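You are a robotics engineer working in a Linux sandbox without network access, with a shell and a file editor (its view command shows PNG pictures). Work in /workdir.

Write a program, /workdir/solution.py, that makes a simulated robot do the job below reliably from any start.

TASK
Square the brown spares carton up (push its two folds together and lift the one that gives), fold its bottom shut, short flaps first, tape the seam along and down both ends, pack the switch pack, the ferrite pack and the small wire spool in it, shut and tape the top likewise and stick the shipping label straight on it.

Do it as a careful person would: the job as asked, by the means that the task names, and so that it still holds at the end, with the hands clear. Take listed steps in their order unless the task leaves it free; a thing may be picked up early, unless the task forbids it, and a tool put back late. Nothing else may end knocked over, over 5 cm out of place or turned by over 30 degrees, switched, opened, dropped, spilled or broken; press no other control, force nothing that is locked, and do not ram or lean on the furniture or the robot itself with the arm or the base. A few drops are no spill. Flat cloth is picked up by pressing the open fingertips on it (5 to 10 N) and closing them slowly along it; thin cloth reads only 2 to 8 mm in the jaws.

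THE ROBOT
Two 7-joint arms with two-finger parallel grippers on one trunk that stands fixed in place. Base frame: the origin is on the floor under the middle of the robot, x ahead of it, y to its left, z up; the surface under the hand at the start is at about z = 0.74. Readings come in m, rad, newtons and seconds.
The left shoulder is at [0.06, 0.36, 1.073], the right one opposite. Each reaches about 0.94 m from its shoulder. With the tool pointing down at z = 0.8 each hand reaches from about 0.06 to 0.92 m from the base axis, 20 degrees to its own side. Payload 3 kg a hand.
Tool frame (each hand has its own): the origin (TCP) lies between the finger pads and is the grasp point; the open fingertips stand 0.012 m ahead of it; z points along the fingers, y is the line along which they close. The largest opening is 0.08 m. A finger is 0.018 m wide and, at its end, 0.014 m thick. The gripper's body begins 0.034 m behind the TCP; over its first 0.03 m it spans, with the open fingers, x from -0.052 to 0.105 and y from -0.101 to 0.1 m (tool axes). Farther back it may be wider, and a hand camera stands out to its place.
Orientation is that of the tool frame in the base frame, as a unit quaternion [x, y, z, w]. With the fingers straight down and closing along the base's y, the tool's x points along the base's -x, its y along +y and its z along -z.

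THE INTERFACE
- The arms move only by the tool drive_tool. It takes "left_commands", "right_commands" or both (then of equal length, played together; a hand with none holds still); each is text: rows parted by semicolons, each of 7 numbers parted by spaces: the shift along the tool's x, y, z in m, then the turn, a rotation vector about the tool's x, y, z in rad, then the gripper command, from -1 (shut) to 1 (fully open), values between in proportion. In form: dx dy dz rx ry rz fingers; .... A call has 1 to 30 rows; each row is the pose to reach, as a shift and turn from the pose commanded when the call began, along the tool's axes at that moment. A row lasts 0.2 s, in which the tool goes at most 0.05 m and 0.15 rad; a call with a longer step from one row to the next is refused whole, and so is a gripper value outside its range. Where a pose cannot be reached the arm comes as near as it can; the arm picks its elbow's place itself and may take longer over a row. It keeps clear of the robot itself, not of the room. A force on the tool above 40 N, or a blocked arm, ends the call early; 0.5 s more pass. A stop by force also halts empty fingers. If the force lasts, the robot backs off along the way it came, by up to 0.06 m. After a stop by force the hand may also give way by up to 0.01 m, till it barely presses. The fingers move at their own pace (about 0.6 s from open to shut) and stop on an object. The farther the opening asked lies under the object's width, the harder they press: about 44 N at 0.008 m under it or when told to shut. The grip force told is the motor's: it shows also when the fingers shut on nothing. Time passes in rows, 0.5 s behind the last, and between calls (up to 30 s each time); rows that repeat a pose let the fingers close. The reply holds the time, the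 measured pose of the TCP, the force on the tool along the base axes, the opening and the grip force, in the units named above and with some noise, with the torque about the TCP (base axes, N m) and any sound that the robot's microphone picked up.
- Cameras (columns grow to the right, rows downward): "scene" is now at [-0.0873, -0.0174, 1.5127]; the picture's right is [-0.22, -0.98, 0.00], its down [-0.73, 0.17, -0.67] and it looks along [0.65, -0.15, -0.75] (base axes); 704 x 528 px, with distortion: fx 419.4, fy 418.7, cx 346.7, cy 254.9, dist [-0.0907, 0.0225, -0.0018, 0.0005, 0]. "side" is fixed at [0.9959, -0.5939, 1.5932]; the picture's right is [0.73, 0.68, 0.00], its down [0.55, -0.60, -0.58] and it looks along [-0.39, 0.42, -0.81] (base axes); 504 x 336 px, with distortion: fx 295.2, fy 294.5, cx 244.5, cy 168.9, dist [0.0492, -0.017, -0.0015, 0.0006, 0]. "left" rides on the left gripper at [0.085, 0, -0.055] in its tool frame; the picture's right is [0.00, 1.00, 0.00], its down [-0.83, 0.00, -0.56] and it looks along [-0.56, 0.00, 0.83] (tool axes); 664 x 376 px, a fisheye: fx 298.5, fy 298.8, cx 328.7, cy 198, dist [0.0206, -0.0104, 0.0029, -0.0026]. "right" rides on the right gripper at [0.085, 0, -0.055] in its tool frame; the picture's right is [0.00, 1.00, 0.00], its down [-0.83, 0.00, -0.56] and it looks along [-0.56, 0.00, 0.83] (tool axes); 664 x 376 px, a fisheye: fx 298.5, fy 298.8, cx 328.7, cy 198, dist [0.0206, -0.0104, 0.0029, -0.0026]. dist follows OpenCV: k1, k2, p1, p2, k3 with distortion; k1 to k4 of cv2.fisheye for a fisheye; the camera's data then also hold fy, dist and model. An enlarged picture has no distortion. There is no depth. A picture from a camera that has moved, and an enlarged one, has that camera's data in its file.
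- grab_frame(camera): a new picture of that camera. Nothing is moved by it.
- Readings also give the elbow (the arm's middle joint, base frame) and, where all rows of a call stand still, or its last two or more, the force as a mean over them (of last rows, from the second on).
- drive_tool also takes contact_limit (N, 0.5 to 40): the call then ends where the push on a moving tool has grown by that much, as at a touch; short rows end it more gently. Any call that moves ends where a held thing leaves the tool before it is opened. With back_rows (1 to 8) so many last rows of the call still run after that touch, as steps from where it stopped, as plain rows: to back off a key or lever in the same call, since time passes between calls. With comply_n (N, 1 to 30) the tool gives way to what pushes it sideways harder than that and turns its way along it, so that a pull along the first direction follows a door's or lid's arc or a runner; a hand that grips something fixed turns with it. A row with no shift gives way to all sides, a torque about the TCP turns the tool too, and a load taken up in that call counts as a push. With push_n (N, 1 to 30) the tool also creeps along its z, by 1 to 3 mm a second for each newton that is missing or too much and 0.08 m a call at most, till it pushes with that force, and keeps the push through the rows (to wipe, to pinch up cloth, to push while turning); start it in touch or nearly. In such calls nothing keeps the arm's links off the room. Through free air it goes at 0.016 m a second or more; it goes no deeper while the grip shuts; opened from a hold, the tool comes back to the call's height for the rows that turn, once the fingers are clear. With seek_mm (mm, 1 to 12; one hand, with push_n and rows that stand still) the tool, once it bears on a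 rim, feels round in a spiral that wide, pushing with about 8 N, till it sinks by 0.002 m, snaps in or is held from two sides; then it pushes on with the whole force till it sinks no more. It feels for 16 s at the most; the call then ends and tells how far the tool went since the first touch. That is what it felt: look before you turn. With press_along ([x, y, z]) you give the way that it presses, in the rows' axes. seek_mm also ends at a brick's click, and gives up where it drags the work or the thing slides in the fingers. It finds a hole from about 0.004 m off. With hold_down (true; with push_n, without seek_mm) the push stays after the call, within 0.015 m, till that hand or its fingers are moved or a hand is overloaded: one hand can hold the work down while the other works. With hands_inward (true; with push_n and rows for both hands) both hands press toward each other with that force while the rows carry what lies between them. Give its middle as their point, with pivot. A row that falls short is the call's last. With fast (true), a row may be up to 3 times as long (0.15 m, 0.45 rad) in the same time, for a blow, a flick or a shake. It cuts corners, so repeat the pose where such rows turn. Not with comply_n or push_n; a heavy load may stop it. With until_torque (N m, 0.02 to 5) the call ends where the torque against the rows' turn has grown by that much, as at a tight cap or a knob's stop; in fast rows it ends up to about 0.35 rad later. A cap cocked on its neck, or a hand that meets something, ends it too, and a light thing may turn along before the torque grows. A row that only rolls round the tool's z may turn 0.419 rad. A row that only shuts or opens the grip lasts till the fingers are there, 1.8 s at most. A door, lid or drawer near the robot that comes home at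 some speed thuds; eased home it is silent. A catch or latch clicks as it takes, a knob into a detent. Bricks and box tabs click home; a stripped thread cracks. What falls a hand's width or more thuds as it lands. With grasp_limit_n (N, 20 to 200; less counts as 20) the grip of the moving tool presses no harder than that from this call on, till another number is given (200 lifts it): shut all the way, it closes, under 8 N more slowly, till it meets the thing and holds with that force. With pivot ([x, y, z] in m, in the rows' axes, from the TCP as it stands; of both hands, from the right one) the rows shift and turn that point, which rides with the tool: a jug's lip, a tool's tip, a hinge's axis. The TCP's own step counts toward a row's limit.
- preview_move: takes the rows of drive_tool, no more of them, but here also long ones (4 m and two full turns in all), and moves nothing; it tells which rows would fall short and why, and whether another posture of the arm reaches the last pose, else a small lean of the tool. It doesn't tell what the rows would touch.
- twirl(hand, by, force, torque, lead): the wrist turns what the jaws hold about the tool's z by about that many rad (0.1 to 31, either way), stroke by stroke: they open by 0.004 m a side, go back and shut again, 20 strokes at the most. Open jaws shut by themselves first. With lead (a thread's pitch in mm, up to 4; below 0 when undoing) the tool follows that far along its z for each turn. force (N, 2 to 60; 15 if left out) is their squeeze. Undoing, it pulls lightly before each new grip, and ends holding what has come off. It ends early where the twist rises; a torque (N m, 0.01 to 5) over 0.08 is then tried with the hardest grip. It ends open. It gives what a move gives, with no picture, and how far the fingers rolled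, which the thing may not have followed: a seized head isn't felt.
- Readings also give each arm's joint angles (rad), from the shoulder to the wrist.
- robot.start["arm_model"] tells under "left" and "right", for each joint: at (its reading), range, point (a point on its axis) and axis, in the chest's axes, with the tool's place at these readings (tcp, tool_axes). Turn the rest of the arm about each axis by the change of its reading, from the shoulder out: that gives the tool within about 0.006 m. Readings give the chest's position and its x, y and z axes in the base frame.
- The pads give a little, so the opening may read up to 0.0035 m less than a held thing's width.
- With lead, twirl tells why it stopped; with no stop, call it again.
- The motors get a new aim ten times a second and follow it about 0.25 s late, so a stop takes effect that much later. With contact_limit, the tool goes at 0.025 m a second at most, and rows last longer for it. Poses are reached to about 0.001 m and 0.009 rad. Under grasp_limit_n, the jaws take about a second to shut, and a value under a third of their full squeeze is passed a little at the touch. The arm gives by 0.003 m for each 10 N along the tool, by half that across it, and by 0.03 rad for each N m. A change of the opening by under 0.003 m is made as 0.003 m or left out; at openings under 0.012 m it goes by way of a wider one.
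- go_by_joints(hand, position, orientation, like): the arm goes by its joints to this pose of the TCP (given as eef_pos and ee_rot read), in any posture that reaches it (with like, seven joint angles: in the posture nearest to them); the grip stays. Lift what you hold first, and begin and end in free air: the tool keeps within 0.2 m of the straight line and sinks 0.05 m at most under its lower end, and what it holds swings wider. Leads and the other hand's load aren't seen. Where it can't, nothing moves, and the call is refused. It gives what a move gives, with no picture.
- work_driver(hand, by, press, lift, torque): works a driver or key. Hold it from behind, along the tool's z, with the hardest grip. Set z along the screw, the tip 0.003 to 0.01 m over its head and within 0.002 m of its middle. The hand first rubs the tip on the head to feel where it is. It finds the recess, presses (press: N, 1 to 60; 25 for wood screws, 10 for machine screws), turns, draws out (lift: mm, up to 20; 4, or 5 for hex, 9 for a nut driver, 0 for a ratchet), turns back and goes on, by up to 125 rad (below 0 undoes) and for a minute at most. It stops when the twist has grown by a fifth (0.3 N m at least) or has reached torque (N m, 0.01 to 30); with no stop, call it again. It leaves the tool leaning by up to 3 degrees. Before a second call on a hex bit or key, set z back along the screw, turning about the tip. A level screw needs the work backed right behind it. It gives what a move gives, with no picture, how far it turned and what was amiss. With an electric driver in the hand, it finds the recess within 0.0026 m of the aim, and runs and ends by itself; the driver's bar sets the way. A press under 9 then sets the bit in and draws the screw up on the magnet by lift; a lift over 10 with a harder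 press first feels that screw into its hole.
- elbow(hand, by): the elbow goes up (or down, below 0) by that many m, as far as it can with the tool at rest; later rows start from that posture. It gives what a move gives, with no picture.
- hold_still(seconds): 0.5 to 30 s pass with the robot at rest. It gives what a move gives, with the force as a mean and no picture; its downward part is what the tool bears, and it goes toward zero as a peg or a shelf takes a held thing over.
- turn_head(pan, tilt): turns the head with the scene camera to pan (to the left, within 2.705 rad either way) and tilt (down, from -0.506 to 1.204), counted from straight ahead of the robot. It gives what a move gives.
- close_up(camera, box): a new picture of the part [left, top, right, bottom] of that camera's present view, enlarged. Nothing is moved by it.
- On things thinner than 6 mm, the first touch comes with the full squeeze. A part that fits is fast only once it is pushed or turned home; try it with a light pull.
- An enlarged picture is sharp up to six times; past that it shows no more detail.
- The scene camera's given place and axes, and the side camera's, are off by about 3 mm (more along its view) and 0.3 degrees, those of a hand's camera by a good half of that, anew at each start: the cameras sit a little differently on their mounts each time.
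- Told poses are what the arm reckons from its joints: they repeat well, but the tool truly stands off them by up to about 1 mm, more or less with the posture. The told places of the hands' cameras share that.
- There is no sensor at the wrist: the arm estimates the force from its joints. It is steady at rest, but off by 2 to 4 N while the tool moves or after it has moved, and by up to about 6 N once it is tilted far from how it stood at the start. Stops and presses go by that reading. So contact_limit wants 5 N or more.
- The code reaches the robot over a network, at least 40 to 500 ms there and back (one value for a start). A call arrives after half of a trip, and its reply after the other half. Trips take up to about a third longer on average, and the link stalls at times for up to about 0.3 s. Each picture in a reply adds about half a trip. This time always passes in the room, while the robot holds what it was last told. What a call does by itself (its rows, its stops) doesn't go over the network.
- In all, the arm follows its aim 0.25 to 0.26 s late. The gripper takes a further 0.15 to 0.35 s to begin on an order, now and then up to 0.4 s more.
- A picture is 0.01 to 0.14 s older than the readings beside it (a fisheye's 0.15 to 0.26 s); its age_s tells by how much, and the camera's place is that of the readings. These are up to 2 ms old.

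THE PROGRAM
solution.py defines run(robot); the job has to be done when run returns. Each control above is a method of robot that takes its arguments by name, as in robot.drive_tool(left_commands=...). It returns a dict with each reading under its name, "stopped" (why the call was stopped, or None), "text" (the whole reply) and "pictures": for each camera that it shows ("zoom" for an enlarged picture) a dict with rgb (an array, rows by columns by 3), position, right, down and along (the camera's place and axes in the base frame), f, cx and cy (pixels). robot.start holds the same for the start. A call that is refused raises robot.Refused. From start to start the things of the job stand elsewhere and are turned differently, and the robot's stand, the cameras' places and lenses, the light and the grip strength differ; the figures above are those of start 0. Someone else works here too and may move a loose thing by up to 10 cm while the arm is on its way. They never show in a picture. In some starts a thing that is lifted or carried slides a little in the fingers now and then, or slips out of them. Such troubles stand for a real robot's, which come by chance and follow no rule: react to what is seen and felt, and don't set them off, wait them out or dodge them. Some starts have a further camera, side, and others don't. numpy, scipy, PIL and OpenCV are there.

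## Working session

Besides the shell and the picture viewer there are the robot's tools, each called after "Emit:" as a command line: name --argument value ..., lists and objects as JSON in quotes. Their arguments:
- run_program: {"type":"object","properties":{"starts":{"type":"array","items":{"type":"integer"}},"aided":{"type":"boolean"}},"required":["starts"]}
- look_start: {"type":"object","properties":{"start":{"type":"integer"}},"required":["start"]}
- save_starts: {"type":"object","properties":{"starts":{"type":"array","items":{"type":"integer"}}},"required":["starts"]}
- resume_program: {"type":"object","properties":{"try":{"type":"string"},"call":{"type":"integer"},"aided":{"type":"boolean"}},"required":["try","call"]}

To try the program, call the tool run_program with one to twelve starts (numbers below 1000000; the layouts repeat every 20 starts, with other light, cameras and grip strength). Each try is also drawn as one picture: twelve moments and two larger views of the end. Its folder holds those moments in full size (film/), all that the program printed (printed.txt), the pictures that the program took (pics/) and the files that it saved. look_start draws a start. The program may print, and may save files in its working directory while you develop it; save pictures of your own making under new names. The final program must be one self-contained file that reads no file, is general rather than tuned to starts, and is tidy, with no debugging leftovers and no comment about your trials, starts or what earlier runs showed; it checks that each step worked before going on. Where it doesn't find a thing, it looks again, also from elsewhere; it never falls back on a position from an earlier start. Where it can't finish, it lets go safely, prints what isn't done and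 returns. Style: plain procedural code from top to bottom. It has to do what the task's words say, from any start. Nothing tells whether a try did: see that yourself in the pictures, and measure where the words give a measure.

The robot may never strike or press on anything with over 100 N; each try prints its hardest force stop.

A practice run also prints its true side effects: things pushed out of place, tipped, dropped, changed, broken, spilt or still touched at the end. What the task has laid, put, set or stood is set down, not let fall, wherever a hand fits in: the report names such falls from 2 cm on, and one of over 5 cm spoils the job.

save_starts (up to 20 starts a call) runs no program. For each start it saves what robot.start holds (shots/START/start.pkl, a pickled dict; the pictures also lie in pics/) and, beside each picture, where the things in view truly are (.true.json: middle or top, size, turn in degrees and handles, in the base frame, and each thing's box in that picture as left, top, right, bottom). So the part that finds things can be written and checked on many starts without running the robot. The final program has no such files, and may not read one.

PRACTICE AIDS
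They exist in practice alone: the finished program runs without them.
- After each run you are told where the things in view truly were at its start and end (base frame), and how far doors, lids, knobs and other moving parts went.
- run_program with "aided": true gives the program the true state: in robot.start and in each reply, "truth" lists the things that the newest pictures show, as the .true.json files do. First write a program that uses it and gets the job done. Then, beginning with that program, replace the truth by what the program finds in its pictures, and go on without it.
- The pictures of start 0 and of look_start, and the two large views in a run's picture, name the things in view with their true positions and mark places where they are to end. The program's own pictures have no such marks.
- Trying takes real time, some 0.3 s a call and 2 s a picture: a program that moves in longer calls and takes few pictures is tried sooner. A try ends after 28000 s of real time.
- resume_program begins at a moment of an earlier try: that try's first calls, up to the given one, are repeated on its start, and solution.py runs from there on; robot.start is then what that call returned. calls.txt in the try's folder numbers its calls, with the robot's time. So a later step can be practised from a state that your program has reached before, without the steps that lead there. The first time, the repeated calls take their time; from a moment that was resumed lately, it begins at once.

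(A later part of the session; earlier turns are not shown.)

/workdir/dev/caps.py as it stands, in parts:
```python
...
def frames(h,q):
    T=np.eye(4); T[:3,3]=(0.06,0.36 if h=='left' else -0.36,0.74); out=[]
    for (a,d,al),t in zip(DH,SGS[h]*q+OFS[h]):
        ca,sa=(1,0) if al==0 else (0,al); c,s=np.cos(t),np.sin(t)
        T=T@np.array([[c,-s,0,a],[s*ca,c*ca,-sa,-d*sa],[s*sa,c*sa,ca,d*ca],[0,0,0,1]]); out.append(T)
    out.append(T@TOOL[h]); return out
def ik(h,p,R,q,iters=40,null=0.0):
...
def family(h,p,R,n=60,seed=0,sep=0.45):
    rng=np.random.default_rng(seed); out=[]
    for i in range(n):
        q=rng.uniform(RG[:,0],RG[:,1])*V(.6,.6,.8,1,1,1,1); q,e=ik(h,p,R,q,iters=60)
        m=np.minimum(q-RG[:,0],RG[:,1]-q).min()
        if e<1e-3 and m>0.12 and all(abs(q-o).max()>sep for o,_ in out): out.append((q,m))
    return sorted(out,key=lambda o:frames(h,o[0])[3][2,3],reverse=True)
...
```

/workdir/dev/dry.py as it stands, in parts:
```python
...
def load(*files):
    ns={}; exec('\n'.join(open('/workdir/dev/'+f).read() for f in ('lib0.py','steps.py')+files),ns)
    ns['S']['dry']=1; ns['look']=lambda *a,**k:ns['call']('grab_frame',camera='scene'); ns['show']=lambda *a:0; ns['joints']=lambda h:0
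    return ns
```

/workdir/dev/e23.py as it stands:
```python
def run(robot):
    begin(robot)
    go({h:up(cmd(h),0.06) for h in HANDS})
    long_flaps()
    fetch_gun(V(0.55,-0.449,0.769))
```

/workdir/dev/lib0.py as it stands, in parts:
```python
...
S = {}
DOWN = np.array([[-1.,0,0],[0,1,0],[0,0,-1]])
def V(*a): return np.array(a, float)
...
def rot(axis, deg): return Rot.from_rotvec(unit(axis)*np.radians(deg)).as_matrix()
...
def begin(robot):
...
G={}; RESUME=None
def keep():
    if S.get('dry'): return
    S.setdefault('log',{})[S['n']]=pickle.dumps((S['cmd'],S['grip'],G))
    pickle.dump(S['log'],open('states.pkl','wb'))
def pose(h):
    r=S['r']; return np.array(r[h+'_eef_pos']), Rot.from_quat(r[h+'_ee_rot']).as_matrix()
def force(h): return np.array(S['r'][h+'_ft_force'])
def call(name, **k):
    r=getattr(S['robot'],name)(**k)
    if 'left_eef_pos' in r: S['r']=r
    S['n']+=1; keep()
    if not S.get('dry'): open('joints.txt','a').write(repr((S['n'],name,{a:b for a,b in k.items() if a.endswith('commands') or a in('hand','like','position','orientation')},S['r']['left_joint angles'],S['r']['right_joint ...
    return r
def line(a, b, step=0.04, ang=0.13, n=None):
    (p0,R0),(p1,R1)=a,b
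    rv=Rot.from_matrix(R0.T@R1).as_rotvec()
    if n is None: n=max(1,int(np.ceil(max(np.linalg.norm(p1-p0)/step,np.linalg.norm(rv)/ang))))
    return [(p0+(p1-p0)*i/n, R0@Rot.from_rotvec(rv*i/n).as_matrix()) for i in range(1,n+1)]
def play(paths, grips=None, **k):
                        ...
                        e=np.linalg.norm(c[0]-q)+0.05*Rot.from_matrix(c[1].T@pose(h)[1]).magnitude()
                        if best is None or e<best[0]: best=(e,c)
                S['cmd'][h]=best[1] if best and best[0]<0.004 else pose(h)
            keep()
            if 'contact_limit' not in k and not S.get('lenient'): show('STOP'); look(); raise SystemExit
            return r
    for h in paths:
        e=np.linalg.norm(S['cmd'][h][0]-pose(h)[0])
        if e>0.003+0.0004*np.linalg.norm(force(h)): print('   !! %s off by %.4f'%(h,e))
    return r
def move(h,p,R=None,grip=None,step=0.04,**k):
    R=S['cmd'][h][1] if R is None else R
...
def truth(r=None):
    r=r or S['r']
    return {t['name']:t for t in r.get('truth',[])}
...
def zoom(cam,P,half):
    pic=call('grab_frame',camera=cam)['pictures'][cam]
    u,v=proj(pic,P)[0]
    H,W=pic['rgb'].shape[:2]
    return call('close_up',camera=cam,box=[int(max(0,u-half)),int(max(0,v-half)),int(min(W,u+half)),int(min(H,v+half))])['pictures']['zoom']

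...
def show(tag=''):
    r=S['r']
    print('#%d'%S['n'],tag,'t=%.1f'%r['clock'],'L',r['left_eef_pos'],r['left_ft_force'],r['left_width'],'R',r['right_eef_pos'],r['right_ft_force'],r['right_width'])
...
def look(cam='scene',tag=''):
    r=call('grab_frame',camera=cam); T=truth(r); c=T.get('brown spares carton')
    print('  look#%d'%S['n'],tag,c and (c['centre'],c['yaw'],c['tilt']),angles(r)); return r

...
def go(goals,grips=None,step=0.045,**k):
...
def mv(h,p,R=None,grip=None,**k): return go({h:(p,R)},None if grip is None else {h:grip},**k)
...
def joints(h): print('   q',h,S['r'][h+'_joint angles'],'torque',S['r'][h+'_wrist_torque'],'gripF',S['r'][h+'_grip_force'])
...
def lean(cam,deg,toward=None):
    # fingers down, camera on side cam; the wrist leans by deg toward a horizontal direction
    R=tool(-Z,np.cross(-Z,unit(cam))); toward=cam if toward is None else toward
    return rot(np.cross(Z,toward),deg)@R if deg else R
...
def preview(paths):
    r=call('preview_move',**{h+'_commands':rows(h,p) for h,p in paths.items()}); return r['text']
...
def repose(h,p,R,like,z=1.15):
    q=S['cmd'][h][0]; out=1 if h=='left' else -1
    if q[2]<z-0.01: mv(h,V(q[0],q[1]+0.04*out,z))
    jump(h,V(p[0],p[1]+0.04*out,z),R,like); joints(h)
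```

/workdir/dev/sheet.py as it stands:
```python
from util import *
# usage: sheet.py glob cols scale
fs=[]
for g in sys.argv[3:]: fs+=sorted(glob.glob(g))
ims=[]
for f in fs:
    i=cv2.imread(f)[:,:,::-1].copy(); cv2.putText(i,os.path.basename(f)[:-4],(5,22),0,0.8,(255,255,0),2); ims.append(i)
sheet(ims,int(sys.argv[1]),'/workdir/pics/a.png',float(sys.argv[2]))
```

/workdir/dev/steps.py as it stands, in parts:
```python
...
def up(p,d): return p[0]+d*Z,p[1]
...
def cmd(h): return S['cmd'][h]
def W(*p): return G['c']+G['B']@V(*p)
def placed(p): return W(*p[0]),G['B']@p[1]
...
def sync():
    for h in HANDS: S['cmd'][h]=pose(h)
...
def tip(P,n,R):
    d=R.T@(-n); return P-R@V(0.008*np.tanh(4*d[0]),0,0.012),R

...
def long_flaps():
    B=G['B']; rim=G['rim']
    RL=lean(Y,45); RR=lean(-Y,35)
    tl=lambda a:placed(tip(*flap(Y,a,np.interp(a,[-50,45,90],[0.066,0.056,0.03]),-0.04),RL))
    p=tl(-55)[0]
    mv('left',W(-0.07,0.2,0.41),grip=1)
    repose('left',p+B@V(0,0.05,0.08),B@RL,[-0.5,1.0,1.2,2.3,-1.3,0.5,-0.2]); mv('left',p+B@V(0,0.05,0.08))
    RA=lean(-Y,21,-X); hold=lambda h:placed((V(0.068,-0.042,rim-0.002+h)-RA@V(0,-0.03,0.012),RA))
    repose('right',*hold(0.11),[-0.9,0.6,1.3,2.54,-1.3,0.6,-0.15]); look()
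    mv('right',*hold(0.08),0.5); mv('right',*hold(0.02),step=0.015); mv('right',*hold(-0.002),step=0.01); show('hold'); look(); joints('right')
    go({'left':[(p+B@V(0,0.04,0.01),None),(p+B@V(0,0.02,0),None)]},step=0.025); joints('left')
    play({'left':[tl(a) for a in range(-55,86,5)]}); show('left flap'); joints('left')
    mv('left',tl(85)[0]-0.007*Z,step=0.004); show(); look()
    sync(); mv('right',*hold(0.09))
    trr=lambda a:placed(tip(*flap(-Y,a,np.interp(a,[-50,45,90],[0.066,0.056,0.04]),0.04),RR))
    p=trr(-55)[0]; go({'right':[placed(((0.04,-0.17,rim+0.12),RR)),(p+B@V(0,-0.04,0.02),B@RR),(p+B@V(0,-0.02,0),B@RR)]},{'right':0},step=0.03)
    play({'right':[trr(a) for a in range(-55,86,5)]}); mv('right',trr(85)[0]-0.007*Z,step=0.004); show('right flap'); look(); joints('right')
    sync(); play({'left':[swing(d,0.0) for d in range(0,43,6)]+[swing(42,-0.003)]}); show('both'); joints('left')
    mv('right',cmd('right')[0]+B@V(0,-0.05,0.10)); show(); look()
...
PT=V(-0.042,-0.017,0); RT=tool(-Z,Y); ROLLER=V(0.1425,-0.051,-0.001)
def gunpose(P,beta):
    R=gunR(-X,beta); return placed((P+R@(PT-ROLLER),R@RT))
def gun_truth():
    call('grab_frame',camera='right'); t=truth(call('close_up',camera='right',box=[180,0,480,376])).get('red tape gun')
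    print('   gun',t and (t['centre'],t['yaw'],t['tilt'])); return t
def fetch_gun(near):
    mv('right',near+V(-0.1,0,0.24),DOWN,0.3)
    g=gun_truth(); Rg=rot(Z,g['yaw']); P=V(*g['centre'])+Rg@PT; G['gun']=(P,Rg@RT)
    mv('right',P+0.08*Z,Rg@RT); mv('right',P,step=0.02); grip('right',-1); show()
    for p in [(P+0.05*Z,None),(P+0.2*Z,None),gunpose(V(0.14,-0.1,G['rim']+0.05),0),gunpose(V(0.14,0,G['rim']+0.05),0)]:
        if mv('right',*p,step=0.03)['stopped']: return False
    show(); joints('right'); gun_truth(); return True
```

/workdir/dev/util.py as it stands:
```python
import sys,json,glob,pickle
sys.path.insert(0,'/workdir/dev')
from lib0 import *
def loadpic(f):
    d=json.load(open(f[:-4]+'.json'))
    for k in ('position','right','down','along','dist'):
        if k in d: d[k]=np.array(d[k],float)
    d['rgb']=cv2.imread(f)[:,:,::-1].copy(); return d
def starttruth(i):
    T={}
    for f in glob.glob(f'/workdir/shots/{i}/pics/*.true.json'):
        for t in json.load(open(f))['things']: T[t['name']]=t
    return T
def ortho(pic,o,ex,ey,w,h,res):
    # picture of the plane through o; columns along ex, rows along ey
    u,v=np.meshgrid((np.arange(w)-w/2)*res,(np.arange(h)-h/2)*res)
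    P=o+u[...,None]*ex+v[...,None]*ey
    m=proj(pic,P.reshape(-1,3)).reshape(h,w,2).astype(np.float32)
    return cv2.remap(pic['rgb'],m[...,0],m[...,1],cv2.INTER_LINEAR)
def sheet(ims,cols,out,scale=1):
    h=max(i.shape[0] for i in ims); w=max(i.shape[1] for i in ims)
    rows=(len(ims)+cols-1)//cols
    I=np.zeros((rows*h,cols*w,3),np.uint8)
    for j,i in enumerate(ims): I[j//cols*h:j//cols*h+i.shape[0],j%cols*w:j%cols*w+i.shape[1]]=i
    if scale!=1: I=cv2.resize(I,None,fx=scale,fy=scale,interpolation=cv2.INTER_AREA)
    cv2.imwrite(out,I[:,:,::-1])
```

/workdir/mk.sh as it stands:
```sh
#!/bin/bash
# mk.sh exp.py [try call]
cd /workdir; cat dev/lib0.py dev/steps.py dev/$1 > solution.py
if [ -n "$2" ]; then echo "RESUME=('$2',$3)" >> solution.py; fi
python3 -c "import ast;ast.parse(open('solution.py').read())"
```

Emit:
resume_program --try "034_start16" --call 44 --aided true

```text
start 16: the program ran to its end; ended at 135 s after 22 calls; force stops 1, the hardest at 42 N; side effects: spares carton back bottom is still touched; spares carton front bottom is still touched; picture: runs/037_start16/film.png
truly, at the start (base frame, m): brown spares carton middle [0.479, -0.062, 0.742], turned -93.0 degrees; switch pack middle [0.417, 0.214, 0.757], turned -89.0 degrees; brown spares carton inside top [0.44, -0.06, 0.818], turned -93.0 degrees; ferrite pack middle [0.513, 0.177, 0.756], turned -108.0 degrees; small wire spool middle [0.454, 0.323, 0.756], turned 88.0 degrees; shipping label middle [0.605, 0.289, 0.815], turned -95.0 degrees; label feeder middle [0.638, 0.286, 0.777], turned -95.0 degrees; carton leaflet middle [0.88, -0.137, 0.873], turned -86.0 degrees; brown spares carton front top flap middle [0.563, -0.066, 0.742], turned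 to 0.0 degrees (shut 90.0, open 0.0); brown spares carton left top flap middle [0.561, -0.031, 0.748], turned to 0.0 degrees (shut 90.0, open 0.0); brown spares carton back top flap middle [0.555, -0.216, 0.751], turned to 0.0 degrees (shut 90.0, open 0.0); brown spares carton left wall middle [0.481, -0.027, 0.748], turned to 2.0 degrees (shut 90.0, open 0.0); brown spares carton back wall middle [0.472, -0.211, 0.751], turned to 178.0 degrees (shut 90.0, open 0.0); brown spares carton left bottom flap middle [0.401, -0.022, 0.748], turned to 0.0 degrees (shut 90.0, open 0.0); brown spares carton front bottom flap middle [0.396, -0.057, 0.742], turned to 0.0 degrees (shut 90.0, open 0.0); brown spares carton back bottom flap middle [0.388, -0.207, 0.751], turned to 0.0 degrees (shut 90.0, open 0.0)
truly, at the end (base frame, m): brown spares carton middle [0.462, -0.184, 0.861], turned 0.0 degrees; switch pack middle [0.417, 0.214, 0.757], turned -89.0 degrees; brown spares carton inside top [0.462, -0.107, 0.901], turned 0.0 degrees; ferrite pack middle [0.513, 0.177, 0.756], turned -108.0 degrees; small wire spool middle [0.454, 0.323, 0.756], turned 88.0 degrees; shipping label middle [0.605, 0.289, 0.815], turned -95.0 degrees; brown spares carton front bottom flap middle [0.462, -0.146, 0.909], turned to 87.6 degrees (shut 90.0, open 0.0); brown spares carton back bottom flap middle [0.465, -0.068, 0.908], turned to 88.6 degrees (shut 90.0, open 0.0); brown spares carton left bottom flap middle [0.39, -0.109, 0.903], turned to 89.6 degrees (shut 90.0, open 0.0); brown spares carton right bottom flap middle [0.537, -0.106, 0.903], turned to 89.6 degrees (shut 90.0, open 0.0); brown spares carton back wall middle [0.465, -0.03, 0.861], turned to 91.6 degrees (shut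 90.0, open 0.0); brown spares carton left wall middle [0.352, -0.108, 0.861], turned to 88.4 degrees (shut 90.0, open 0.0); brown spares carton right wall middle [0.575, -0.106, 0.861], turned to 88.4 degrees (shut 90.0, open 0.0); brown spares carton front top flap middle [0.462, -0.183, 0.778], turned to 1.3 degrees (shut 90.0, open 0.0); brown spares carton back top flap middle [0.465, -0.031, 0.778], turned to 1.6 degrees (shut 90.0, open 0.0); brown spares carton left top flap middle [0.351, -0.108, 0.782], turned to -1.3 degrees (shut 90.0, open 0.0)
truly, parts that move: brown spares carton front top flap turns from 90 (shut) to 0 (open) degrees: 0 at the start, -7.6 to 3.1 on the way, 1.3 at the end; brown spares carton left top flap turns from 90 (shut) to 0 (open) degrees: 0 at the start, -1.3 to 0 on the way, -1.3 at the end; brown spares carton back top flap turns from 90 (shut) to 0 (open) degrees: 0 at the start, -0.1 to 6.2 on the way, 1.6 at the end; brown spares carton left wall turns from 90 (shut) to 0 (open) degrees: 2 at the start, 2 to 88.6 on the way, 88.4 at the end; brown spares carton back wall turns from 90 (shut) to 0 (open) degrees: 178 at the start, 91.4 to 178 on the way, 91.6 at the end; brown spares carton left bottom flap turns from 90 (shut) to 0 (open) degrees: 0 at the start, 0 to 90 on the way, 89.6 at the end; brown spares carton front bottom flap turns from 90 (shut) to 0 (open) degrees: 0 at the start, -49.4 to 90.3 on the way, 87.6 at the end; brown spares carton back bottom flap turns from 90 (shut) to 0 (open) degrees: 0 at the start, -36.2 to 90.3 on the way, 88.6 at the end
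   q left [-1.478, 1.319, 2.053, 2.576, -0.67, 0.887, -0.525] torque [-0.51, 0.03, -0.11] gripF 0.2
   q right [-1.543, 0.897, 2.225, 2.372, -0.998, 1.267, -0.492] torque [-0.23, 0.09, -0.13] gripF 18.6
  look#51  ([0.462, -0.191, 0.861], 1.0, 90) bb=-36 bt=1 bw=93 fb=-36 lb=46 lt=-1 lw=87 rb=46 rt=1 rw=87
#54 hold t=109.4 L [0.4193, 0.084, 1.026] [1.5, 3.6, -1.9] 0.08 R [0.4949, -0.1536, 0.9091] [-2.1, -1.6, 18.5] 0.0601
  look#55  ([0.462, -0.185, 0.861], 0.0, 90) bb=-36 bt=3 bw=93 fb=-43 ft=-4 lb=84 lw=87 rb=86 rt=1 rw=87
   q right [-1.112, 0.63, 1.51, 2.522, -1.421, 0.737, -0.098] torque [-0.53, 0.56, -0.3] gripF 0.9
   q left [-1.134, 1.052, 1.414, 2.641, -1.07, 0.283, -0.449] torque [-0.45, 0.16, -0.14] gripF 0.1
#57 left flap t=118.2 L [0.4196, -0.0666, 0.9289] [3.2, -1.7, 7.0] 0.08 R [0.4957, -0.1536, 0.9056] [0.8, -0.5, 8.6] 0.0601
   q left [-0.592, 0.887, 1.187, 2.398, -1.122, 0.056, -0.169] torque [-0.47, 0.09, -0.06] gripF 0.0
#58  t=119.8 L [0.42, -0.0652, 0.9231] [1.0, 2.0, 11.1] 0.08 R [0.4958, -0.1543, 0.905] [0.0, -1.4, 7.6] 0.0601
  look#59  ([0.463, -0.179, 0.861], 0.0, 90) bb=90 bt=6 bw=92 fb=-49 ft=-7 lb=90 lw=88 rb=90 rt=1 rw=88
#63 right flap t=132.5 L [0.4198, -0.0654, 0.9234] [1.0, 3.0, 11.4] 0.08 R [0.4994, -0.1469, 0.9238] [-0.1, 2.8, 18.3] 0.0403
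  look#64  ([0.463, -0.183, 0.861], 0.0, 90) bb=90 bt=3 bw=92 fb=90 ft=1 lb=90 lt=-1 lw=88 rb=90 rw=88
   q right [-1.283, 1.218, 1.449, 2.482, -1.063, 0.675, -0.648] torque [-0.33, 0.27, 0.07] gripF 1.4
   >> ['stopped in row 4 (left hand): the force on the tool passed its limit at 42 N (the readings are from after the stop); the commanded pose is now the measured one']
#65 STOP t=134.2 L [0.416, -0.0701, 0.9263] [1.1, 2.4, 4.2] 0.0797 R [0.4994, -0.1515, 0.926] [-4.4, -3.2, 8.8] 0.04
  look#66  ([0.462, -0.184, 0.861], 0.0, 90) bb=89 bt=2 bw=92 fb=88 ft=1 lb=90 lt=-1 lw=88 rb=90 rw=88
```

```bash
cd /workdir; python3 - <<'E'
for l in open('runs/037_start16/joints.txt'):
    n,name,k,ql,qr=eval(l)
    if name!='grab_frame': print(n,name[:5],[a[0] for a in k if a.endswith('ands')],ql,qr)
E
cat > dev/t4.py <<'E'
from caps import *
import dry
ns=dry.load(); G=ns['G']
def sv(h,q):
    F=frames(h,q); P=F[7][:3,3]; ax=np.array([f[:3,2] for f in F[:7]]); pts=np.array([f[:3,3] for f in F[:7]])
    return np.linalg.svd(np.r_[np.cross(ax,P-pts).T,0.3*ax.T],compute_uv=0)[-1]
if __name__=='__main__':
  G.update(c=V(0.46,-0.112,0.74),B=np.eye(3),rim=0.167); rim=0.167
  q=V(-0.592, 0.887, 1.187, 2.398, -1.122, 0.056, -0.169)
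  for d in range(0,43,6):
    q,e=ik('left',*ns['swing'](d,0),q); print(d,q.round(2),round(e,4),round(sv('left',q),3))
  for d in (0,42):
    for q,m in family('left',*ns['swing'](d,0),n=50,sep=0.7): print(d,q.round(2),'m %.2f'%m,'elbow',frames('left',q)[3][:3,3].round(2),'sv %.3f'%sv('left',q))
E
cd dev; python3 t4.py
```

```text
45 drive ['l', 'r'] [-0.454, -0.309, 1.557, 2.466, 0.675, 0.129, -0.239] [-0.628, 0.204, 1.1, 2.072, -0.054, 1.023, -1.861]
46 drive ['l'] [0.129, -0.805, 0.527, 2.691, 0.785, 0.674, -0.661] [-0.628, 0.204, 1.1, 2.072, -0.054, 1.025, -1.861]
47 go_by [] [-1.478, 1.319, 2.053, 2.576, -0.67, 0.887, -0.525] [-0.628, 0.204, 1.1, 2.072, -0.054, 1.025, -1.861]
48 drive ['l'] [-1.363, 1.176, 1.707, 2.679, -0.892, 0.541, -0.518] [-0.627, 0.204, 1.1, 2.07, -0.054, 1.025, -1.859]
49 drive ['r'] [-1.363, 1.176, 1.709, 2.679, -0.892, 0.541, -0.518] [-0.742, -0.08, 1.065, 1.897, 0.202, 1.353, -2.087]
50 go_by [] [-1.363, 1.176, 1.709, 2.679, -0.892, 0.541, -0.518] [-1.543, 0.897, 2.225, 2.372, -0.998, 1.267, -0.492]
52 drive ['r'] [-1.363, 1.176, 1.709, 2.679, -0.892, 0.541, -0.518] [-1.333, 0.705, 1.82, 2.522, -1.251, 0.887, -0.239]
53 drive ['r'] [-1.363, 1.176, 1.709, 2.679, -0.892, 0.541, -0.518] [-1.18, 0.641, 1.59, 2.531, -1.386, 0.752, -0.129]
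54 drive ['r'] [-1.363, 1.176, 1.709, 2.679, -0.892, 0.541, -0.518] [-1.112, 0.63, 1.51, 2.522, -1.421, 0.737, -0.098]
56 drive ['l'] [-1.134, 1.052, 1.414, 2.641, -1.07, 0.283, -0.449] [-1.11, 0.63, 1.504, 2.522, -1.422, 0.735, -0.096]
57 drive ['l'] [-0.592, 0.887, 1.187, 2.398, -1.122, 0.056, -0.169] [-1.101, 0.63, 1.491, 2.522, -1.443, 0.724, -0.084]
58 drive ['l'] [-0.581, 0.888, 1.168, 2.396, -1.129, 0.045, -0.171] [-1.103, 0.63, 1.489, 2.524, -1.449, 0.721, -0.082]
60 drive ['r'] [-0.581, 0.888, 1.168, 2.396, -1.127, 0.045, -0.171] [-1.358, 0.703, 1.854, 2.52, -1.222, 0.895, -0.258]
61 drive ['r'] [-0.581, 0.887, 1.168, 2.396, -1.127, 0.045, -0.171] [-1.648, 1.321, 1.567, 2.517, -0.939, 0.934, -0.923]
62 drive ['r'] [-0.581, 0.887, 1.168, 2.396, -1.127, 0.045, -0.171] [-1.288, 1.218, 1.463, 2.482, -1.052, 0.688, -0.646]
63 drive ['r'] [-0.581, 0.887, 1.168, 2.396, -1.127, 0.045, -0.171] [-1.283, 1.218, 1.449, 2.482, -1.063, 0.675, -0.648]
65 drive ['l'] [-0.443, 0.686, 1.035, 2.41, -1.117, -0.131, 0.009] [-1.29, 1.216, 1.457, 2.482, -1.054, 0.686, -0.649]
0 [-0.59  0.88  1.17  2.4  -1.13  0.05 -0.17] 0.0001 0.058
6 [-0.41  0.67  1.    2.4  -1.15 -0.15  0.07] 0.0 0.036
12 [-0.07  0.47  0.67  2.41 -1.06 -0.35  0.22] 0.0 0.033
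18 [ 0.12  0.39  0.54  2.47 -0.74 -0.41  0.09] 0.0001 0.046
24 [ 0.27  0.36  0.46  2.51 -0.46 -0.44 -0.01] 0.0 0.055
30 [ 0.43  0.34  0.38  2.52 -0.2  -0.46 -0.09] 0.0 0.061
36 [ 0.59  0.33  0.3   2.51  0.05 -0.47 -0.16] 0.0 0.063
42 [ 0.76  0.33  0.21  2.49  0.29 -0.48 -0.23] 0.0 0.06
0 [ 1.16  0.18 -0.35  2.36  1.63  0.55 -2.18] m 0.68 elbow [0.14 0.25 1.37] sv 0.092
0 [ 0.09  0.23  0.76  2.36  1.52  0.36 -2.18] m 0.68 elbow [0.18 0.29 1.37] sv 0.071
0 [-1.36 -0.3   2.15  2.36  1.71  0.71 -2.16] m 0.68 elbow [0.1  0.21 1.36] sv 0.108
0 [ 1.83  0.32 -1.05  2.36  1.72  0.74 -2.16] m 0.68 elbow [0.09 0.21 1.36] sv 0.110
0 [ 2.69 -0.6  -1.8   2.43  0.99  0.01 -1.88] m 0.17 elbow [0.27 0.37 1.32] sv 0.070
0 [-0.52  0.69  1.31  2.51  0.29 -0.07 -1.32] m 0.51 elbow [0.29 0.4  1.3 ] sv 0.134
0 [-0.21  0.69  0.87  1.99 -2.54 -0.34  1.47] m 0.24 elbow [0.31 0.35 1.28] sv 0.075
0 [-0.57  0.83  1.16  2.43 -0.99  0.01 -0.27] m 0.59 elbow [0.32 0.43 1.26] sv 0.066
0 [-0.94 -1.52  1.56  2.45  2.3   1.73 -1.77] m 0.21 elbow [-0.06  0.06  1.09] sv 0.156
42 [ 1.58  0.38 -0.61  2.11  2.62  0.06 -2.35] m 0.24 elbow [0.11 0.18 1.34] sv 0.048
42 [-0.26  0.55  1.06  2.24 -2.21  0.32  1.83] m 0.25 elbow [0.27 0.34 1.32] sv 0.074
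42 [-1.   -0.67  2.    2.24  2.22  0.32 -1.64] m 0.64 elbow [0.   0.13 1.3 ] sv 0.076
42 [ 2.7  -0.77 -1.89  2.28 -2.18  0.5   1.62] m 0.16 elbow [0.31 0.39 1.28] sv 0.093
42 [ 2.52 -1.53 -1.65  2.38 -2.3   1.06  1.14] m 0.20 elbow [0.36 0.48 1.08] sv 0.146
```

```bash
cd /workdir
python3 - <<'E'
s=open('dev/steps.py').read()
s=s.replace("""    mv('left',W(-0.07,0.2,0.41),grip=1)
    repose('left',p+B@V(0,0.05,0.08),B@RL,[-0.5,1.0,1.2,2.3,-1.3,0.5,-0.2]); mv('left',p+B@V(0,0.05,0.08))
""","""    mv('left',p+B@V(0,0.05,0.09),B@RL,grip=1); joints('left')
""")
a=s.index("    sync(); play({'left':[swing"); b=s.index("PT=V(")
s=s[:a]+'''    sync(); go({'left':[holder(-0.04,0.03,0.002),holder(-0.045,-0.002,0.004),holder(-0.045,-0.002,-0.004)]},step=0.01); show('both'); joints('left')
    mv('right',cmd('right')[0]+B@V(0,-0.05,0.10)); show(); look()
def holder(u,v,h): return placed(tip(V(u,v,G['rim']+0.00175+h),Z,lean(Y,45)))

'''+s[b:]
open('dev/steps.py','w').write(s)
E
./mk.sh e23.py 034_start16 44
```

```text
(no output)
```

Emit:
resume_program --try "034_start16" --call 44 --aided true

```text
start 16: the program crashed; ended at 134 s after 24 calls; force stops 0; side effects: spares carton back bottom is still touched; spares carton front bottom is still touched; picture: runs/038_start16/film.png
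truly, at the start (base frame, m): brown spares carton middle [0.479, -0.062, 0.742], turned -93.0 degrees; switch pack middle [0.417, 0.214, 0.757], turned -89.0 degrees; brown spares carton inside top [0.44, -0.06, 0.818], turned -93.0 degrees; ferrite pack middle [0.513, 0.177, 0.756], turned -108.0 degrees; small wire spool middle [0.454, 0.323, 0.756], turned 88.0 degrees; shipping label middle [0.605, 0.289, 0.815], turned -95.0 degrees; label feeder middle [0.638, 0.286, 0.777], turned -95.0 degrees; carton leaflet middle [0.88, -0.137, 0.873], turned -86.0 degrees; brown spares carton front top flap middle [0.563, -0.066, 0.742], turned to 0.0 degrees (shut 90.0, open 0.0); brown spares carton left top flap middle [0.561, -0.031, 0.748], turned to 0.0 degrees (shut 90.0, open 0.0); brown spares carton back top flap middle [0.555, -0.216, 0.751], turned to 0.0 degrees (shut 90.0, open 0.0); brown spares carton left wall middle [0.481, -0.027, 0.748], turned to 2.0 degrees (shut 90.0, open 0.0); brown spares carton back wall middle [0.472, -0.211, 0.751], turned to 178.0 degrees (shut 90.0, open 0.0); brown spares carton left bottom flap middle [0.401, -0.022, 0.748], turned to 0.0 degrees (shut 90.0, open 0.0); brown spares carton front bottom flap middle [0.396, -0.057, 0.742], turned to 0.0 degrees (shut 90.0, open 0.0); brown spares carton back bottom flap middle [0.388, -0.207, 0.751], turned to 0.0 degrees (shut 90.0, open 0.0)
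truly, at the end (base frame, m): brown spares carton middle [0.464, -0.196, 0.861], turned 1.0 degrees; switch pack middle [0.417, 0.214, 0.757], turned -89.0 degrees; brown spares carton inside top [0.462, -0.119, 0.901], turned 1.0 degrees; ferrite pack middle [0.513, 0.177, 0.756], turned -108.0 degrees; small wire spool middle [0.454, 0.323, 0.756], turned 88.0 degrees; shipping label middle [0.605, 0.289, 0.815], turned -95.0 degrees; brown spares carton left bottom flap middle [0.392, -0.122, 0.903], turned to 90.0 degrees (shut 90.0, open 0.0); brown spares carton back bottom flap middle [0.468, -0.08, 0.907], turned to 90.3 degrees (shut 90.0, open 0.0); brown spares carton front bottom flap middle [0.463, -0.158, 0.911], turned to 83.2 degrees (shut 90.0, open 0.0); brown spares carton left wall middle [0.353, -0.121, 0.861], turned to 87.5 degrees (shut 90.0, open 0.0); brown spares carton back wall middle [0.467, -0.042, 0.861], turned to 92.5 degrees (shut 90.0, open 0.0); brown spares carton right bottom flap middle [0.539, -0.116, 0.903], turned to 90.0 degrees (shut 90.0, open 0.0); brown spares carton left top flap middle [0.353, -0.121, 0.781], turned to -1.3 degrees (shut 90.0, open 0.0); brown spares carton back top flap middle [0.467, -0.038, 0.778], turned to -6.6 degrees (shut 90.0, open 0.0); brown spares carton right wall middle [0.577, -0.117, 0.861], turned to 87.5 degrees (shut 90.0, open 0.0); brown spares carton front top flap middle [0.464, -0.19, 0.777], turned to 8.0 degrees (shut 90.0, open 0.0)
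truly, parts that move: brown spares carton front top flap turns from 90 (shut) to 0 (open) degrees: 0 at the start, -7.9 to 8 on the way, 8 at the end; brown spares carton left top flap turns from 90 (shut) to 0 (open) degrees: 0 at the start, -1.3 to 0 on the way, -1.3 at the end; brown spares carton back top flap turns from 90 (shut) to 0 (open) degrees: 0 at the start, -6.6 to 5.7 on the way, -6.6 at the end; brown spares carton left wall turns from 90 (shut) to 0 (open) degrees: 2 at the start, 2 to 87.6 on the way, 87.5 at the end; brown spares carton back wall turns from 90 (shut) to 0 (open) degrees: 178 at the start, 92.4 to 178 on the way, 92.5 at the end; brown spares carton left bottom flap turns from 90 (shut) to 0 (open) degrees: 0 at the start, 0 to 90 on the way, 90 at the end; brown spares carton front bottom flap turns from 90 (shut) to 0 (open) degrees: 0 at the start, -49.2 to 90.3 on the way, 83.2 at the end; brown spares carton back bottom flap turns from 90 (shut) to 0 (open) degrees: 0 at the start, -36.2 to 90.3 on the way, 90.3 at the end
0.843, -1.939] torque [-0.48, -0.09, 0.01] gripF 0.1
   q right [-1.538, 0.904, 2.222, 2.374, -1.007, 1.267, -0.489] torque [-0.32, 0.4, -0.17] gripF 18.5
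  look#49  ([0.462, -0.191, 0.861], 1.0, 90) bb=-36 bt=1 bw=93 fb=-36 lb=46 lt=-1 lw=87 rb=46 rt=1 rw=87
#52 hold t=101.4 L [0.4189, 0.0838, 1.0364] [1.0, 1.4, -1.8] 0.08 R [0.4952, -0.1542, 0.9082] [-0.9, -1.7, 17.4] 0.0601
  look#53  ([0.462, -0.184, 0.861], 1.0, 90) bb=-36 bt=3 bw=93 fb=-44 ft=-5 lb=86 lw=87 rb=87 rt=1 rw=87
   q right [-1.115, 0.646, 1.508, 2.522, -1.433, 0.744, -0.099] torque [-0.62, 0.64, -0.07] gripF 0.1
   q left [0.26, -0.077, 0.335, 2.595, 1.442, 0.653, -2.203] torque [-0.52, 0.25, -0.11] gripF 0.0
#55 left flap t=110.2 L [0.4191, -0.0681, 0.9288] [4.2, -1.8, 6.2] 0.08 R [0.4959, -0.154, 0.9054] [1.4, 1.7, 9.5] 0.0601
   q left [0.386, 0.183, 0.463, 2.346, 1.553, 0.428, -2.168] torque [-0.43, 0.15, 0.09] gripF 0.0
#56  t=111.8 L [0.4193, -0.0667, 0.9232] [2.2, 1.8, 11.9] 0.08 R [0.4958, -0.1546, 0.9053] [0.7, 0.4, 7.8] 0.0601
  look#57  ([0.462, -0.179, 0.861], 0.0, 90) bb=90 bt=6 bw=92 fb=-49 ft=-7 lb=90 lw=88 rb=90 rt=1 rw=88
#61 right flap t=124.5 L [0.4197, -0.0668, 0.9235] [2.8, 1.3, 11.0] 0.08 R [0.4998, -0.1464, 0.9237] [0.0, 0.1, 16.9] 0.04
  look#62  ([0.463, -0.185, 0.861], 1.0, 90) bb=90 bt=1 bw=92 fb=90 ft=0 lb=90 lt=-1 lw=88 rb=90 rw=88
   q right [-1.281, 1.225, 1.449, 2.48, -1.065, 0.681, -0.649] torque [-0.16, 0.43, 0.17] gripF 0.1
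#63 both t=127.2 L [0.4164, -0.1065, 0.9229] [-0.2, 13.5, 21.9] 0.08 R [0.5006, -0.1498, 0.9235] [0.4, -8.3, 16.2] 0.04
   q left [0.436, 0.272, 0.483, 2.255, 1.541, 0.351, -2.129] torque [-0.59, 0.46, -0.19] gripF 0.1
   !! right off by 0.0047
#64  t=128.9 L [0.4162, -0.1094, 0.9231] [1.0, 6.0, 21.4] 0.08 R [0.4995, -0.1969, 1.019] [0.4, 0.8, 1.2] 0.04
  look#65  ([0.464, -0.193, 0.861], 1.0, 90) bb=90 bt=-4 bw=92 fb=86 ft=6 lb=90 lt=-1 lw=88 rb=90 rw=88
   gun None
Traceback (most recent call last):
  File "solution.py", line 286, in run
    fetch_gun(V(0.55,-0.449,0.769))
    ~~~~~~~~~^^^^^^^^^^^^^^^^^^^^^^
  File "solution.py", line 277, in fetch_gun
    g=gun_truth(); Rg=rot(Z,g['yaw']); P=V(*g['centre'])+Rg@PT; G['gun']=(P,Rg@RT)
                            ~^^^^^^^
TypeError: 'NoneType' object is not subscriptable
```

```bash
cd /workdir; python3 - <<'E'
s=open('dev/steps.py').read()
s=s.replace("""def fetch_gun(near):
    mv('right',near+V(-0.1,0,0.24),DOWN,0.3)
    g=gun_truth(); Rg=rot(Z,g['yaw']); P=V(*g['centre'])+Rg@PT; G['gun']=(P,Rg@RT)
""","""def update():
    T=truth(look()); c=T['brown spares carton']; yaw=c['yaw']; B=rot(Z,yaw); w=T.get('brown spares carton back wall')
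    o=V(*c['centre'])+B@V(0,H,0) if w is None else (V(*c['centre'])+V(*w['centre']))/2
    G.update(c=V(o[0],o[1],0.74),B=B)
def fetch_gun(near,yaw):
    Rg=rot(Z,yaw); P=near+Rg@PT; G['gun']=(P,Rg@RT)
    mv('right',P+0.26*Z,Rg@RT,0.3); joints('right')
""").replace("show(); joints('right'); gun_truth(); return True","show(); joints('right'); return True")
open('dev/steps.py','w').write(s)
E
cat > dev/e24.py <<'E'
def run(robot):
    begin(robot); update()
    sync(); mv('left',cmd('left')[0]+V(0,0.002,-0.001)); show(); update()
    fetch_gun(V(0.55,-0.449,0.769),13)
    rim=G['rim']
    for b in (-10,-20,-30,-40): print(b,preview({'right':line(cmd('right'),gunpose(V(0.14,0,rim-0.045),b),n=8)})[:200])
    zoom('side',W(0.1,0,rim),70); call('grab_frame',camera='left');  call('grab_frame',camera='right')
E
./mk.sh e24.py 038_start16 65
```

```text
(no output)
```

Emit:
resume_program --try "038_start16" --call 65 --aided true

```text
start 16: the program ran to its end; ended at 153 s after 19 calls; force stops 0; side effects: spares carton left bottom is still touched; spares carton back bottom is still touched; spares gun is still touched; picture: runs/039_start16/film.png
truly, at the start (base frame, m): brown spares carton middle [0.479, -0.062, 0.742], turned -93.0 degrees; switch pack middle [0.417, 0.214, 0.757], turned -89.0 degrees; brown spares carton inside top [0.44, -0.06, 0.818], turned -93.0 degrees; ferrite pack middle [0.513, 0.177, 0.756], turned -108.0 degrees; small wire spool middle [0.454, 0.323, 0.756], turned 88.0 degrees; shipping label middle [0.605, 0.289, 0.815], turned -95.0 degrees; label feeder middle [0.638, 0.286, 0.777], turned -95.0 degrees; carton leaflet middle [0.88, -0.137, 0.873], turned -86.0 degrees; brown spares carton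 front top flap middle [0.563, -0.066, 0.742], turned to 0.0 degrees (shut 90.0, open 0.0); brown spares carton left top flap middle [0.561, -0.031, 0.748], turned to 0.0 degrees (shut 90.0, open 0.0); brown spares carton back top flap middle [0.555, -0.216, 0.751], turned to 0.0 degrees (shut 90.0, open 0.0); brown spares carton left wall middle [0.481, -0.027, 0.748], turned to 2.0 degrees (shut 90.0, open 0.0); brown spares carton back wall middle [0.472, -0.211, 0.751], turned to 178.0 degrees (shut 90.0, open 0.0); brown spares carton left bottom flap middle [0.401, -0.022, 0.748], turned to 0.0 degrees (shut 90.0, open 0.0); brown spares carton front bottom flap middle [0.396, -0.057, 0.742], turned to 0.0 degrees (shut 90.0, open 0.0); brown spares carton back bottom flap middle [0.388, -0.207, 0.751], turned to 0.0 degrees (shut 90.0, open 0.0)
truly, at the end (base frame, m): brown spares carton middle [0.462, -0.184, 0.861], turned 1.0 degrees; switch pack middle [0.417, 0.214, 0.757], turned -89.0 degrees; brown spares carton inside top [0.461, -0.107, 0.901], turned 1.0 degrees; ferrite pack middle [0.513, 0.177, 0.756], turned -108.0 degrees; small wire spool middle [0.454, 0.323, 0.756], turned 88.0 degrees; shipping label middle [0.605, 0.289, 0.815], turned -95.0 degrees; brown spares carton left bottom flap middle [0.391, -0.11, 0.903], turned to 90.8 degrees (shut 90.0, open 0.0); brown spares carton front bottom flap middle [0.462, -0.154, 0.931], turned to 50.3 degrees (shut 90.0, open 0.0); brown spares carton back bottom flap middle [0.467, -0.068, 0.907], turned to 90.3 degrees (shut 90.0, open 0.0); red tape gun middle [0.658, -0.114, 1.099], turned 93.0 degrees; brown spares carton left wall middle [0.353, -0.108, 0.861], turned to 87.4 degrees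 (shut 90.0, open 0.0); brown spares carton back wall middle [0.467, -0.03, 0.861], turned to 92.6 degrees (shut 90.0, open 0.0); brown spares carton right bottom flap middle [0.538, -0.104, 0.903], turned to 90.0 degrees (shut 90.0, open 0.0); brown spares carton left top flap middle [0.352, -0.108, 0.782], turned to -1.3 degrees (shut 90.0, open 0.0); brown spares carton front top flap middle [0.462, -0.183, 0.778], turned to 0.6 degrees (shut 90.0, open 0.0); brown spares carton back top flap middle [0.467, -0.031, 0.778], turned to 0.9 degrees (shut 90.0, open 0.0)
truly, parts that move: brown spares carton front top flap turns from 90 (shut) to 0 (open) degrees: 0 at the start, -7.9 to 7.4 on the way, 0.6 at the end; brown spares carton left top flap turns from 90 (shut) to 0 (open) degrees: 0 at the start, -1.3 to 0 on the way, -1.3 at the end; brown spares carton back top flap turns from 90 (shut) to 0 (open) degrees: 0 at the start, -6.8 to 5.7 on the way, 0.9 at the end; brown spares carton left wall turns from 90 (shut) to 0 (open) degrees: 2 at the start, 2 to 87.6 on the way, 87.4 at the end; brown spares carton back wall turns from 90 (shut) to 0 (open) degrees: 178 at the start, 92.4 to 178 on the way, 92.6 at the end; brown spares carton left bottom flap turns from 90 (shut) to 0 (open) degrees: 0 at the start, 0 to 90.8 on the way, 90.8 at the end; brown spares carton front bottom flap turns from 90 (shut) to 0 (open) degrees: 0 at the start, -49.2 to 90.3 on the way, 50.3 at the end; brown spares carton back bottom flap turns from 90 (shut) to 0 (open) degrees: 0 at the start, -36.2 to 90.3 on the way, 90.3 at the end
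  look#66  ([0.464, -0.193, 0.861], 1.0, 90) bb=90 bt=-4 bw=92 fb=86 ft=6 lb=90 lt=-1 lw=88 rb=90 rw=88
#67  t=131.0 L [0.4166, -0.108, 0.923] [0.6, 5.3, 21.5] 0.08 R [0.4994, -0.1966, 1.019] [0.2, 0.9, 1.3] 0.04
  look#68  ([0.464, -0.193, 0.861], 1.0, 90) bb=90 bt=-4 bw=92 fb=85 ft=6 lb=90 lt=-1 lw=88 rb=90 rw=88
   q right [-1.977, 0.766, 1.871, 2.34, -0.787, 1.21, 0.119] torque [-0.06, 0.19, -0.22] gripF 0.0
#72  t=140.1 L [0.4163, -0.1077, 0.9228] [0.9, 6.1, 21.6] 0.08 R [0.512, -0.4745, 0.7692] [0.6, -0.2, 4.5] 0.022
#76  t=150.3 L [0.4149, -0.1086, 0.9188] [2.2, 3.8, 15.1] 0.08 R [0.6399, -0.1136, 1.1411] [1.7, -0.4, -2.4] 0.022
   q right [-1.091, 0.986, 1.518, 2.025, 0.819, 0.787, 1.162] torque [-0.29, 0.3, 0.32] gripF 26.3
-10 every row is in reach
-20 every row is in reach
-30 every row is in reach
-40 every row is in reach
```

```bash
cd /workdir
python3 - <<'E'
s=open('dev/steps.py').read()
s=s.replace("""    sync(); go({'left':[holder(-0.04,0.03,0.002),holder(-0.045,-0.002,0.004),holder(-0.045,-0.002,-0.004)]},step=0.01); show('both'); joints('left')
    mv('right',cmd('right')[0]+B@V(0,-0.05,0.10)); show(); look()
""","""    take_over()
def take_over():
    update(); sync(); go({'left':[holder(-0.04,0.045,0.004),holder(-0.04,0.02,0.007),holder(-0.045,-0.009,0.007),holder(-0.045,-0.009,-0.002)]},step=0.006); show('both'); joints('left')
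    sync(); go({'right':[up(cmd('right'),0.01),(cmd('right')[0]+G['B']@V(0,-0.05,0.10),None)]}); show(); update()
""")
open('dev/steps.py','w').write(s)
E
cat > dev/e24.py <<'E'
def run(robot):
    begin(robot); take_over()
    fetch_gun(V(0.55,-0.449,0.769),13); update()
    rim=G['rim']
    zoom('side',W(0.1,0,rim),70); call('grab_frame',camera='left');  call('grab_frame',camera='right')
E
./mk.sh e24.py 038_start16 62
```

```text
(no output)
```

Emit:
resume_program --try "038_start16" --call 62 --aided true

```text
start 16: the program ran to its end; ended at 151 s after 17 calls; force stops 0; side effects: spares carton back bottom is still touched; spares carton front bottom is still touched; spares gun is still touched; picture: runs/040_start16/film.png
truly, at the start (base frame, m): brown spares carton middle [0.479, -0.062, 0.742], turned -93.0 degrees; switch pack middle [0.417, 0.214, 0.757], turned -89.0 degrees; brown spares carton inside top [0.44, -0.06, 0.818], turned -93.0 degrees; ferrite pack middle [0.513, 0.177, 0.756], turned -108.0 degrees; small wire spool middle [0.454, 0.323, 0.756], turned 88.0 degrees; shipping label middle [0.605, 0.289, 0.815], turned -95.0 degrees; label feeder middle [0.638, 0.286, 0.777], turned -95.0 degrees; carton leaflet middle [0.88, -0.137, 0.873], turned -86.0 degrees; brown spares carton front top flap middle [0.563, -0.066, 0.742], turned to 0.0 degrees (shut 90.0, open 0.0); brown spares carton left top flap middle [0.561, -0.031, 0.748], turned to 0.0 degrees (shut 90.0, open 0.0); brown spares carton back top flap middle [0.555, -0.216, 0.751], turned to 0.0 degrees (shut 90.0, open 0.0); brown spares carton left wall middle [0.481, -0.027, 0.748], turned to 2.0 degrees (shut 90.0, open 0.0); brown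 spares carton back wall middle [0.472, -0.211, 0.751], turned to 178.0 degrees (shut 90.0, open 0.0); brown spares carton left bottom flap middle [0.401, -0.022, 0.748], turned to 0.0 degrees (shut 90.0, open 0.0); brown spares carton front bottom flap middle [0.396, -0.057, 0.742], turned to 0.0 degrees (shut 90.0, open 0.0); brown spares carton back bottom flap middle [0.388, -0.207, 0.751], turned to 0.0 degrees (shut 90.0, open 0.0)
truly, at the end (base frame, m): brown spares carton middle [0.463, -0.187, 0.861], turned 1.0 degrees; switch pack middle [0.417, 0.214, 0.757], turned -89.0 degrees; ferrite pack middle [0.513, 0.177, 0.756], turned -108.0 degrees; small wire spool middle [0.454, 0.323, 0.756], turned 88.0 degrees; shipping label middle [0.605, 0.289, 0.815], turned -95.0 degrees; brown spares carton left bottom flap middle [0.391, -0.112, 0.903], turned to 90.0 degrees (shut 90.0, open 0.0); brown spares carton front bottom flap middle [0.462, -0.149, 0.907], turned to 90.3 degrees (shut 90.0, open 0.0); brown spares carton back bottom flap middle [0.468, -0.071, 0.911], turned to 84.2 degrees (shut 90.0, open 0.0); red tape gun middle [0.658, -0.101, 1.09], turned 91.0 degrees; brown spares carton left wall middle [0.353, -0.111, 0.861], turned to 87.5 degrees (shut 90.0, open 0.0); brown spares carton back wall middle [0.468, -0.033, 0.861], turned to 92.5 degrees (shut 90.0, open 0.0); brown spares carton right bottom flap middle [0.539, -0.108, 0.903], turned to 90.0 degrees (shut 90.0, open 0.0); brown spares carton left top flap middle [0.352, -0.111, 0.782], turned to -1.3 degrees (shut 90.0, open 0.0); brown spares carton right wall middle [0.577, -0.109, 0.861], turned to 87.5 degrees (shut 90.0, open 0.0); brown spares carton back top flap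 middle [0.468, -0.033, 0.778], turned to -0.5 degrees (shut 90.0, open 0.0); brown spares carton right top flap middle [0.577, -0.109, 0.782], turned to 0.7 degrees (shut 90.0, open 0.0)
truly, parts that move: brown spares carton front top flap turns from 90 (shut) to 0 (open) degrees: 0 at the start, -7.9 to 1.6 on the way, 1.5 at the end; brown spares carton left top flap turns from 90 (shut) to 0 (open) degrees: 0 at the start, -1.3 to 0 on the way, -1.3 at the end; brown spares carton back top flap turns from 90 (shut) to 0 (open) degrees: 0 at the start, -0.5 to 5.7 on the way, -0.5 at the end; brown spares carton left wall turns from 90 (shut) to 0 (open) degrees: 2 at the start, 2 to 87.6 on the way, 87.5 at the end; brown spares carton back wall turns from 90 (shut) to 0 (open) degrees: 178 at the start, 92.4 to 178 on the way, 92.5 at the end; brown spares carton left bottom flap turns from 90 (shut) to 0 (open) degrees: 0 at the start, 0 to 90 on the way, 90 at the end; brown spares carton front bottom flap turns from 90 (shut) to 0 (open) degrees: 0 at the start, -49.2 to 90.3 on the way, 90.3 at the end; brown spares carton back bottom flap turns from 90 (shut) to 0 (open) degrees: 0 at the start, -36.2 to 90.3 on the way, 84.2 at the end
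  look#63  ([0.463, -0.185, 0.861], 1.0, 90) bb=90 bt=1 bw=92 fb=90 ft=0 lb=90 lt=-1 lw=88 rb=90 rw=88
#64 both t=128.8 L [0.4193, -0.1138, 0.9232] [-1.1, 6.6, 18.4] 0.08 R [0.4999, -0.1475, 0.9236] [-0.5, -1.9, 17.3] 0.04
   q left [0.445, 0.29, 0.485, 2.234, 1.534, 0.332, -2.112] torque [-0.47, 0.32, -0.28] gripF 0.1
   !! right off by 0.0051
#65  t=130.5 L [0.4193, -0.1145, 0.9234] [-1.0, 4.7, 18.2] 0.08 R [0.5, -0.1973, 1.0186] [-0.1, 1.0, 1.4] 0.04
  look#66  ([0.463, -0.187, 0.861], 1.0, 90) bb=84 bt=-0 bw=93 fb=90 ft=2 lb=90 lt=-1 lw=87 rb=90 rw=87
   !! right off by 0.0042
   q right [-1.979, 0.764, 1.869, 2.351, -0.796, 1.204, 0.127] torque [-0.11, 0.08, 0.03] gripF 0.0
   !! right off by 0.0046
   !! right off by 0.0047
   !! right off by 0.0051
#70  t=139.6 L [0.4193, -0.1145, 0.9234] [-1.0, 4.0, 18.3] 0.08 R [0.5095, -0.4754, 0.7652] [0.5, -1.1, 2.1] 0.022
   !! right off by 0.0064
   !! right off by 0.0049
   !! right off by 0.0058
   !! right off by 0.0063
#74  t=149.5 L [0.4194, -0.1145, 0.9234] [-1.3, 4.1, 18.6] 0.08 R [0.6404, -0.1075, 1.1353] [1.5, -1.4, -1.9] 0.022
   q right [-1.073, 0.991, 1.511, 2.025, 0.819, 0.77, 1.155] torque [-0.5, 0.28, 0.27] gripF 26.3
  look#75  ([0.463, -0.187, 0.861], 1.0, 90) bb=84 bw=92 fb=90 ft=2 lb=90 lt=-1 lw=88 rb=90 rw=88
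```

```bash
cd /workdir; python3 - <<'E'
s=open('dev/lib0.py').read()
s=s.replace("""        if e>0.003+0.0004*np.linalg.norm(force(h)): print('   !! %s off by %.4f'%(h,e))
""","""        if e>0.003+0.0004*np.linalg.norm(force(h)): print('   !! %s off by %.4f'%(h,e))
        if e>0.0025 and np.linalg.norm(force(h))<5.5: S['cmd'][h]=(pose(h)[0],S['cmd'][h][1]); keep()
""")
open('dev/lib0.py','w').write(s)
E
ls runs/040_start16/pics | tr '\n' ' '; cd dev; python3 sheet.py 2 0.9 "../runs/040_start16/pics/01[3-9]*.png"
```

```text
084_scene.json 084_scene.png 085_scene.json 085_scene.png 088_scene.json 088_scene.png 099_scene.json 099_scene.png 100_side.json 100_side.png 101_zoom.json 101_zoom.png 102_left.json 102_left.png 103_right.json 103_right.png Traceback (most recent call last):
  File "/workdir/dev/sheet.py", line 8, in <module>
    sheet(ims,int(sys.argv[1]),'/workdir/pics/a.png',float(sys.argv[2]))
    ~~~~~^^^^^^^^^^^^^^^^^^^^^^^^^^^^^^^^^^^^^^^^^^^^^^^^^^^^^^^^^^^^^^^
  File "/workdir/dev/util.py", line 21, in sheet
    h=max(i.shape[0] for i in ims); w=max(i.shape[1] for i in ims)
ValueError: max() iterable argument is empty
```

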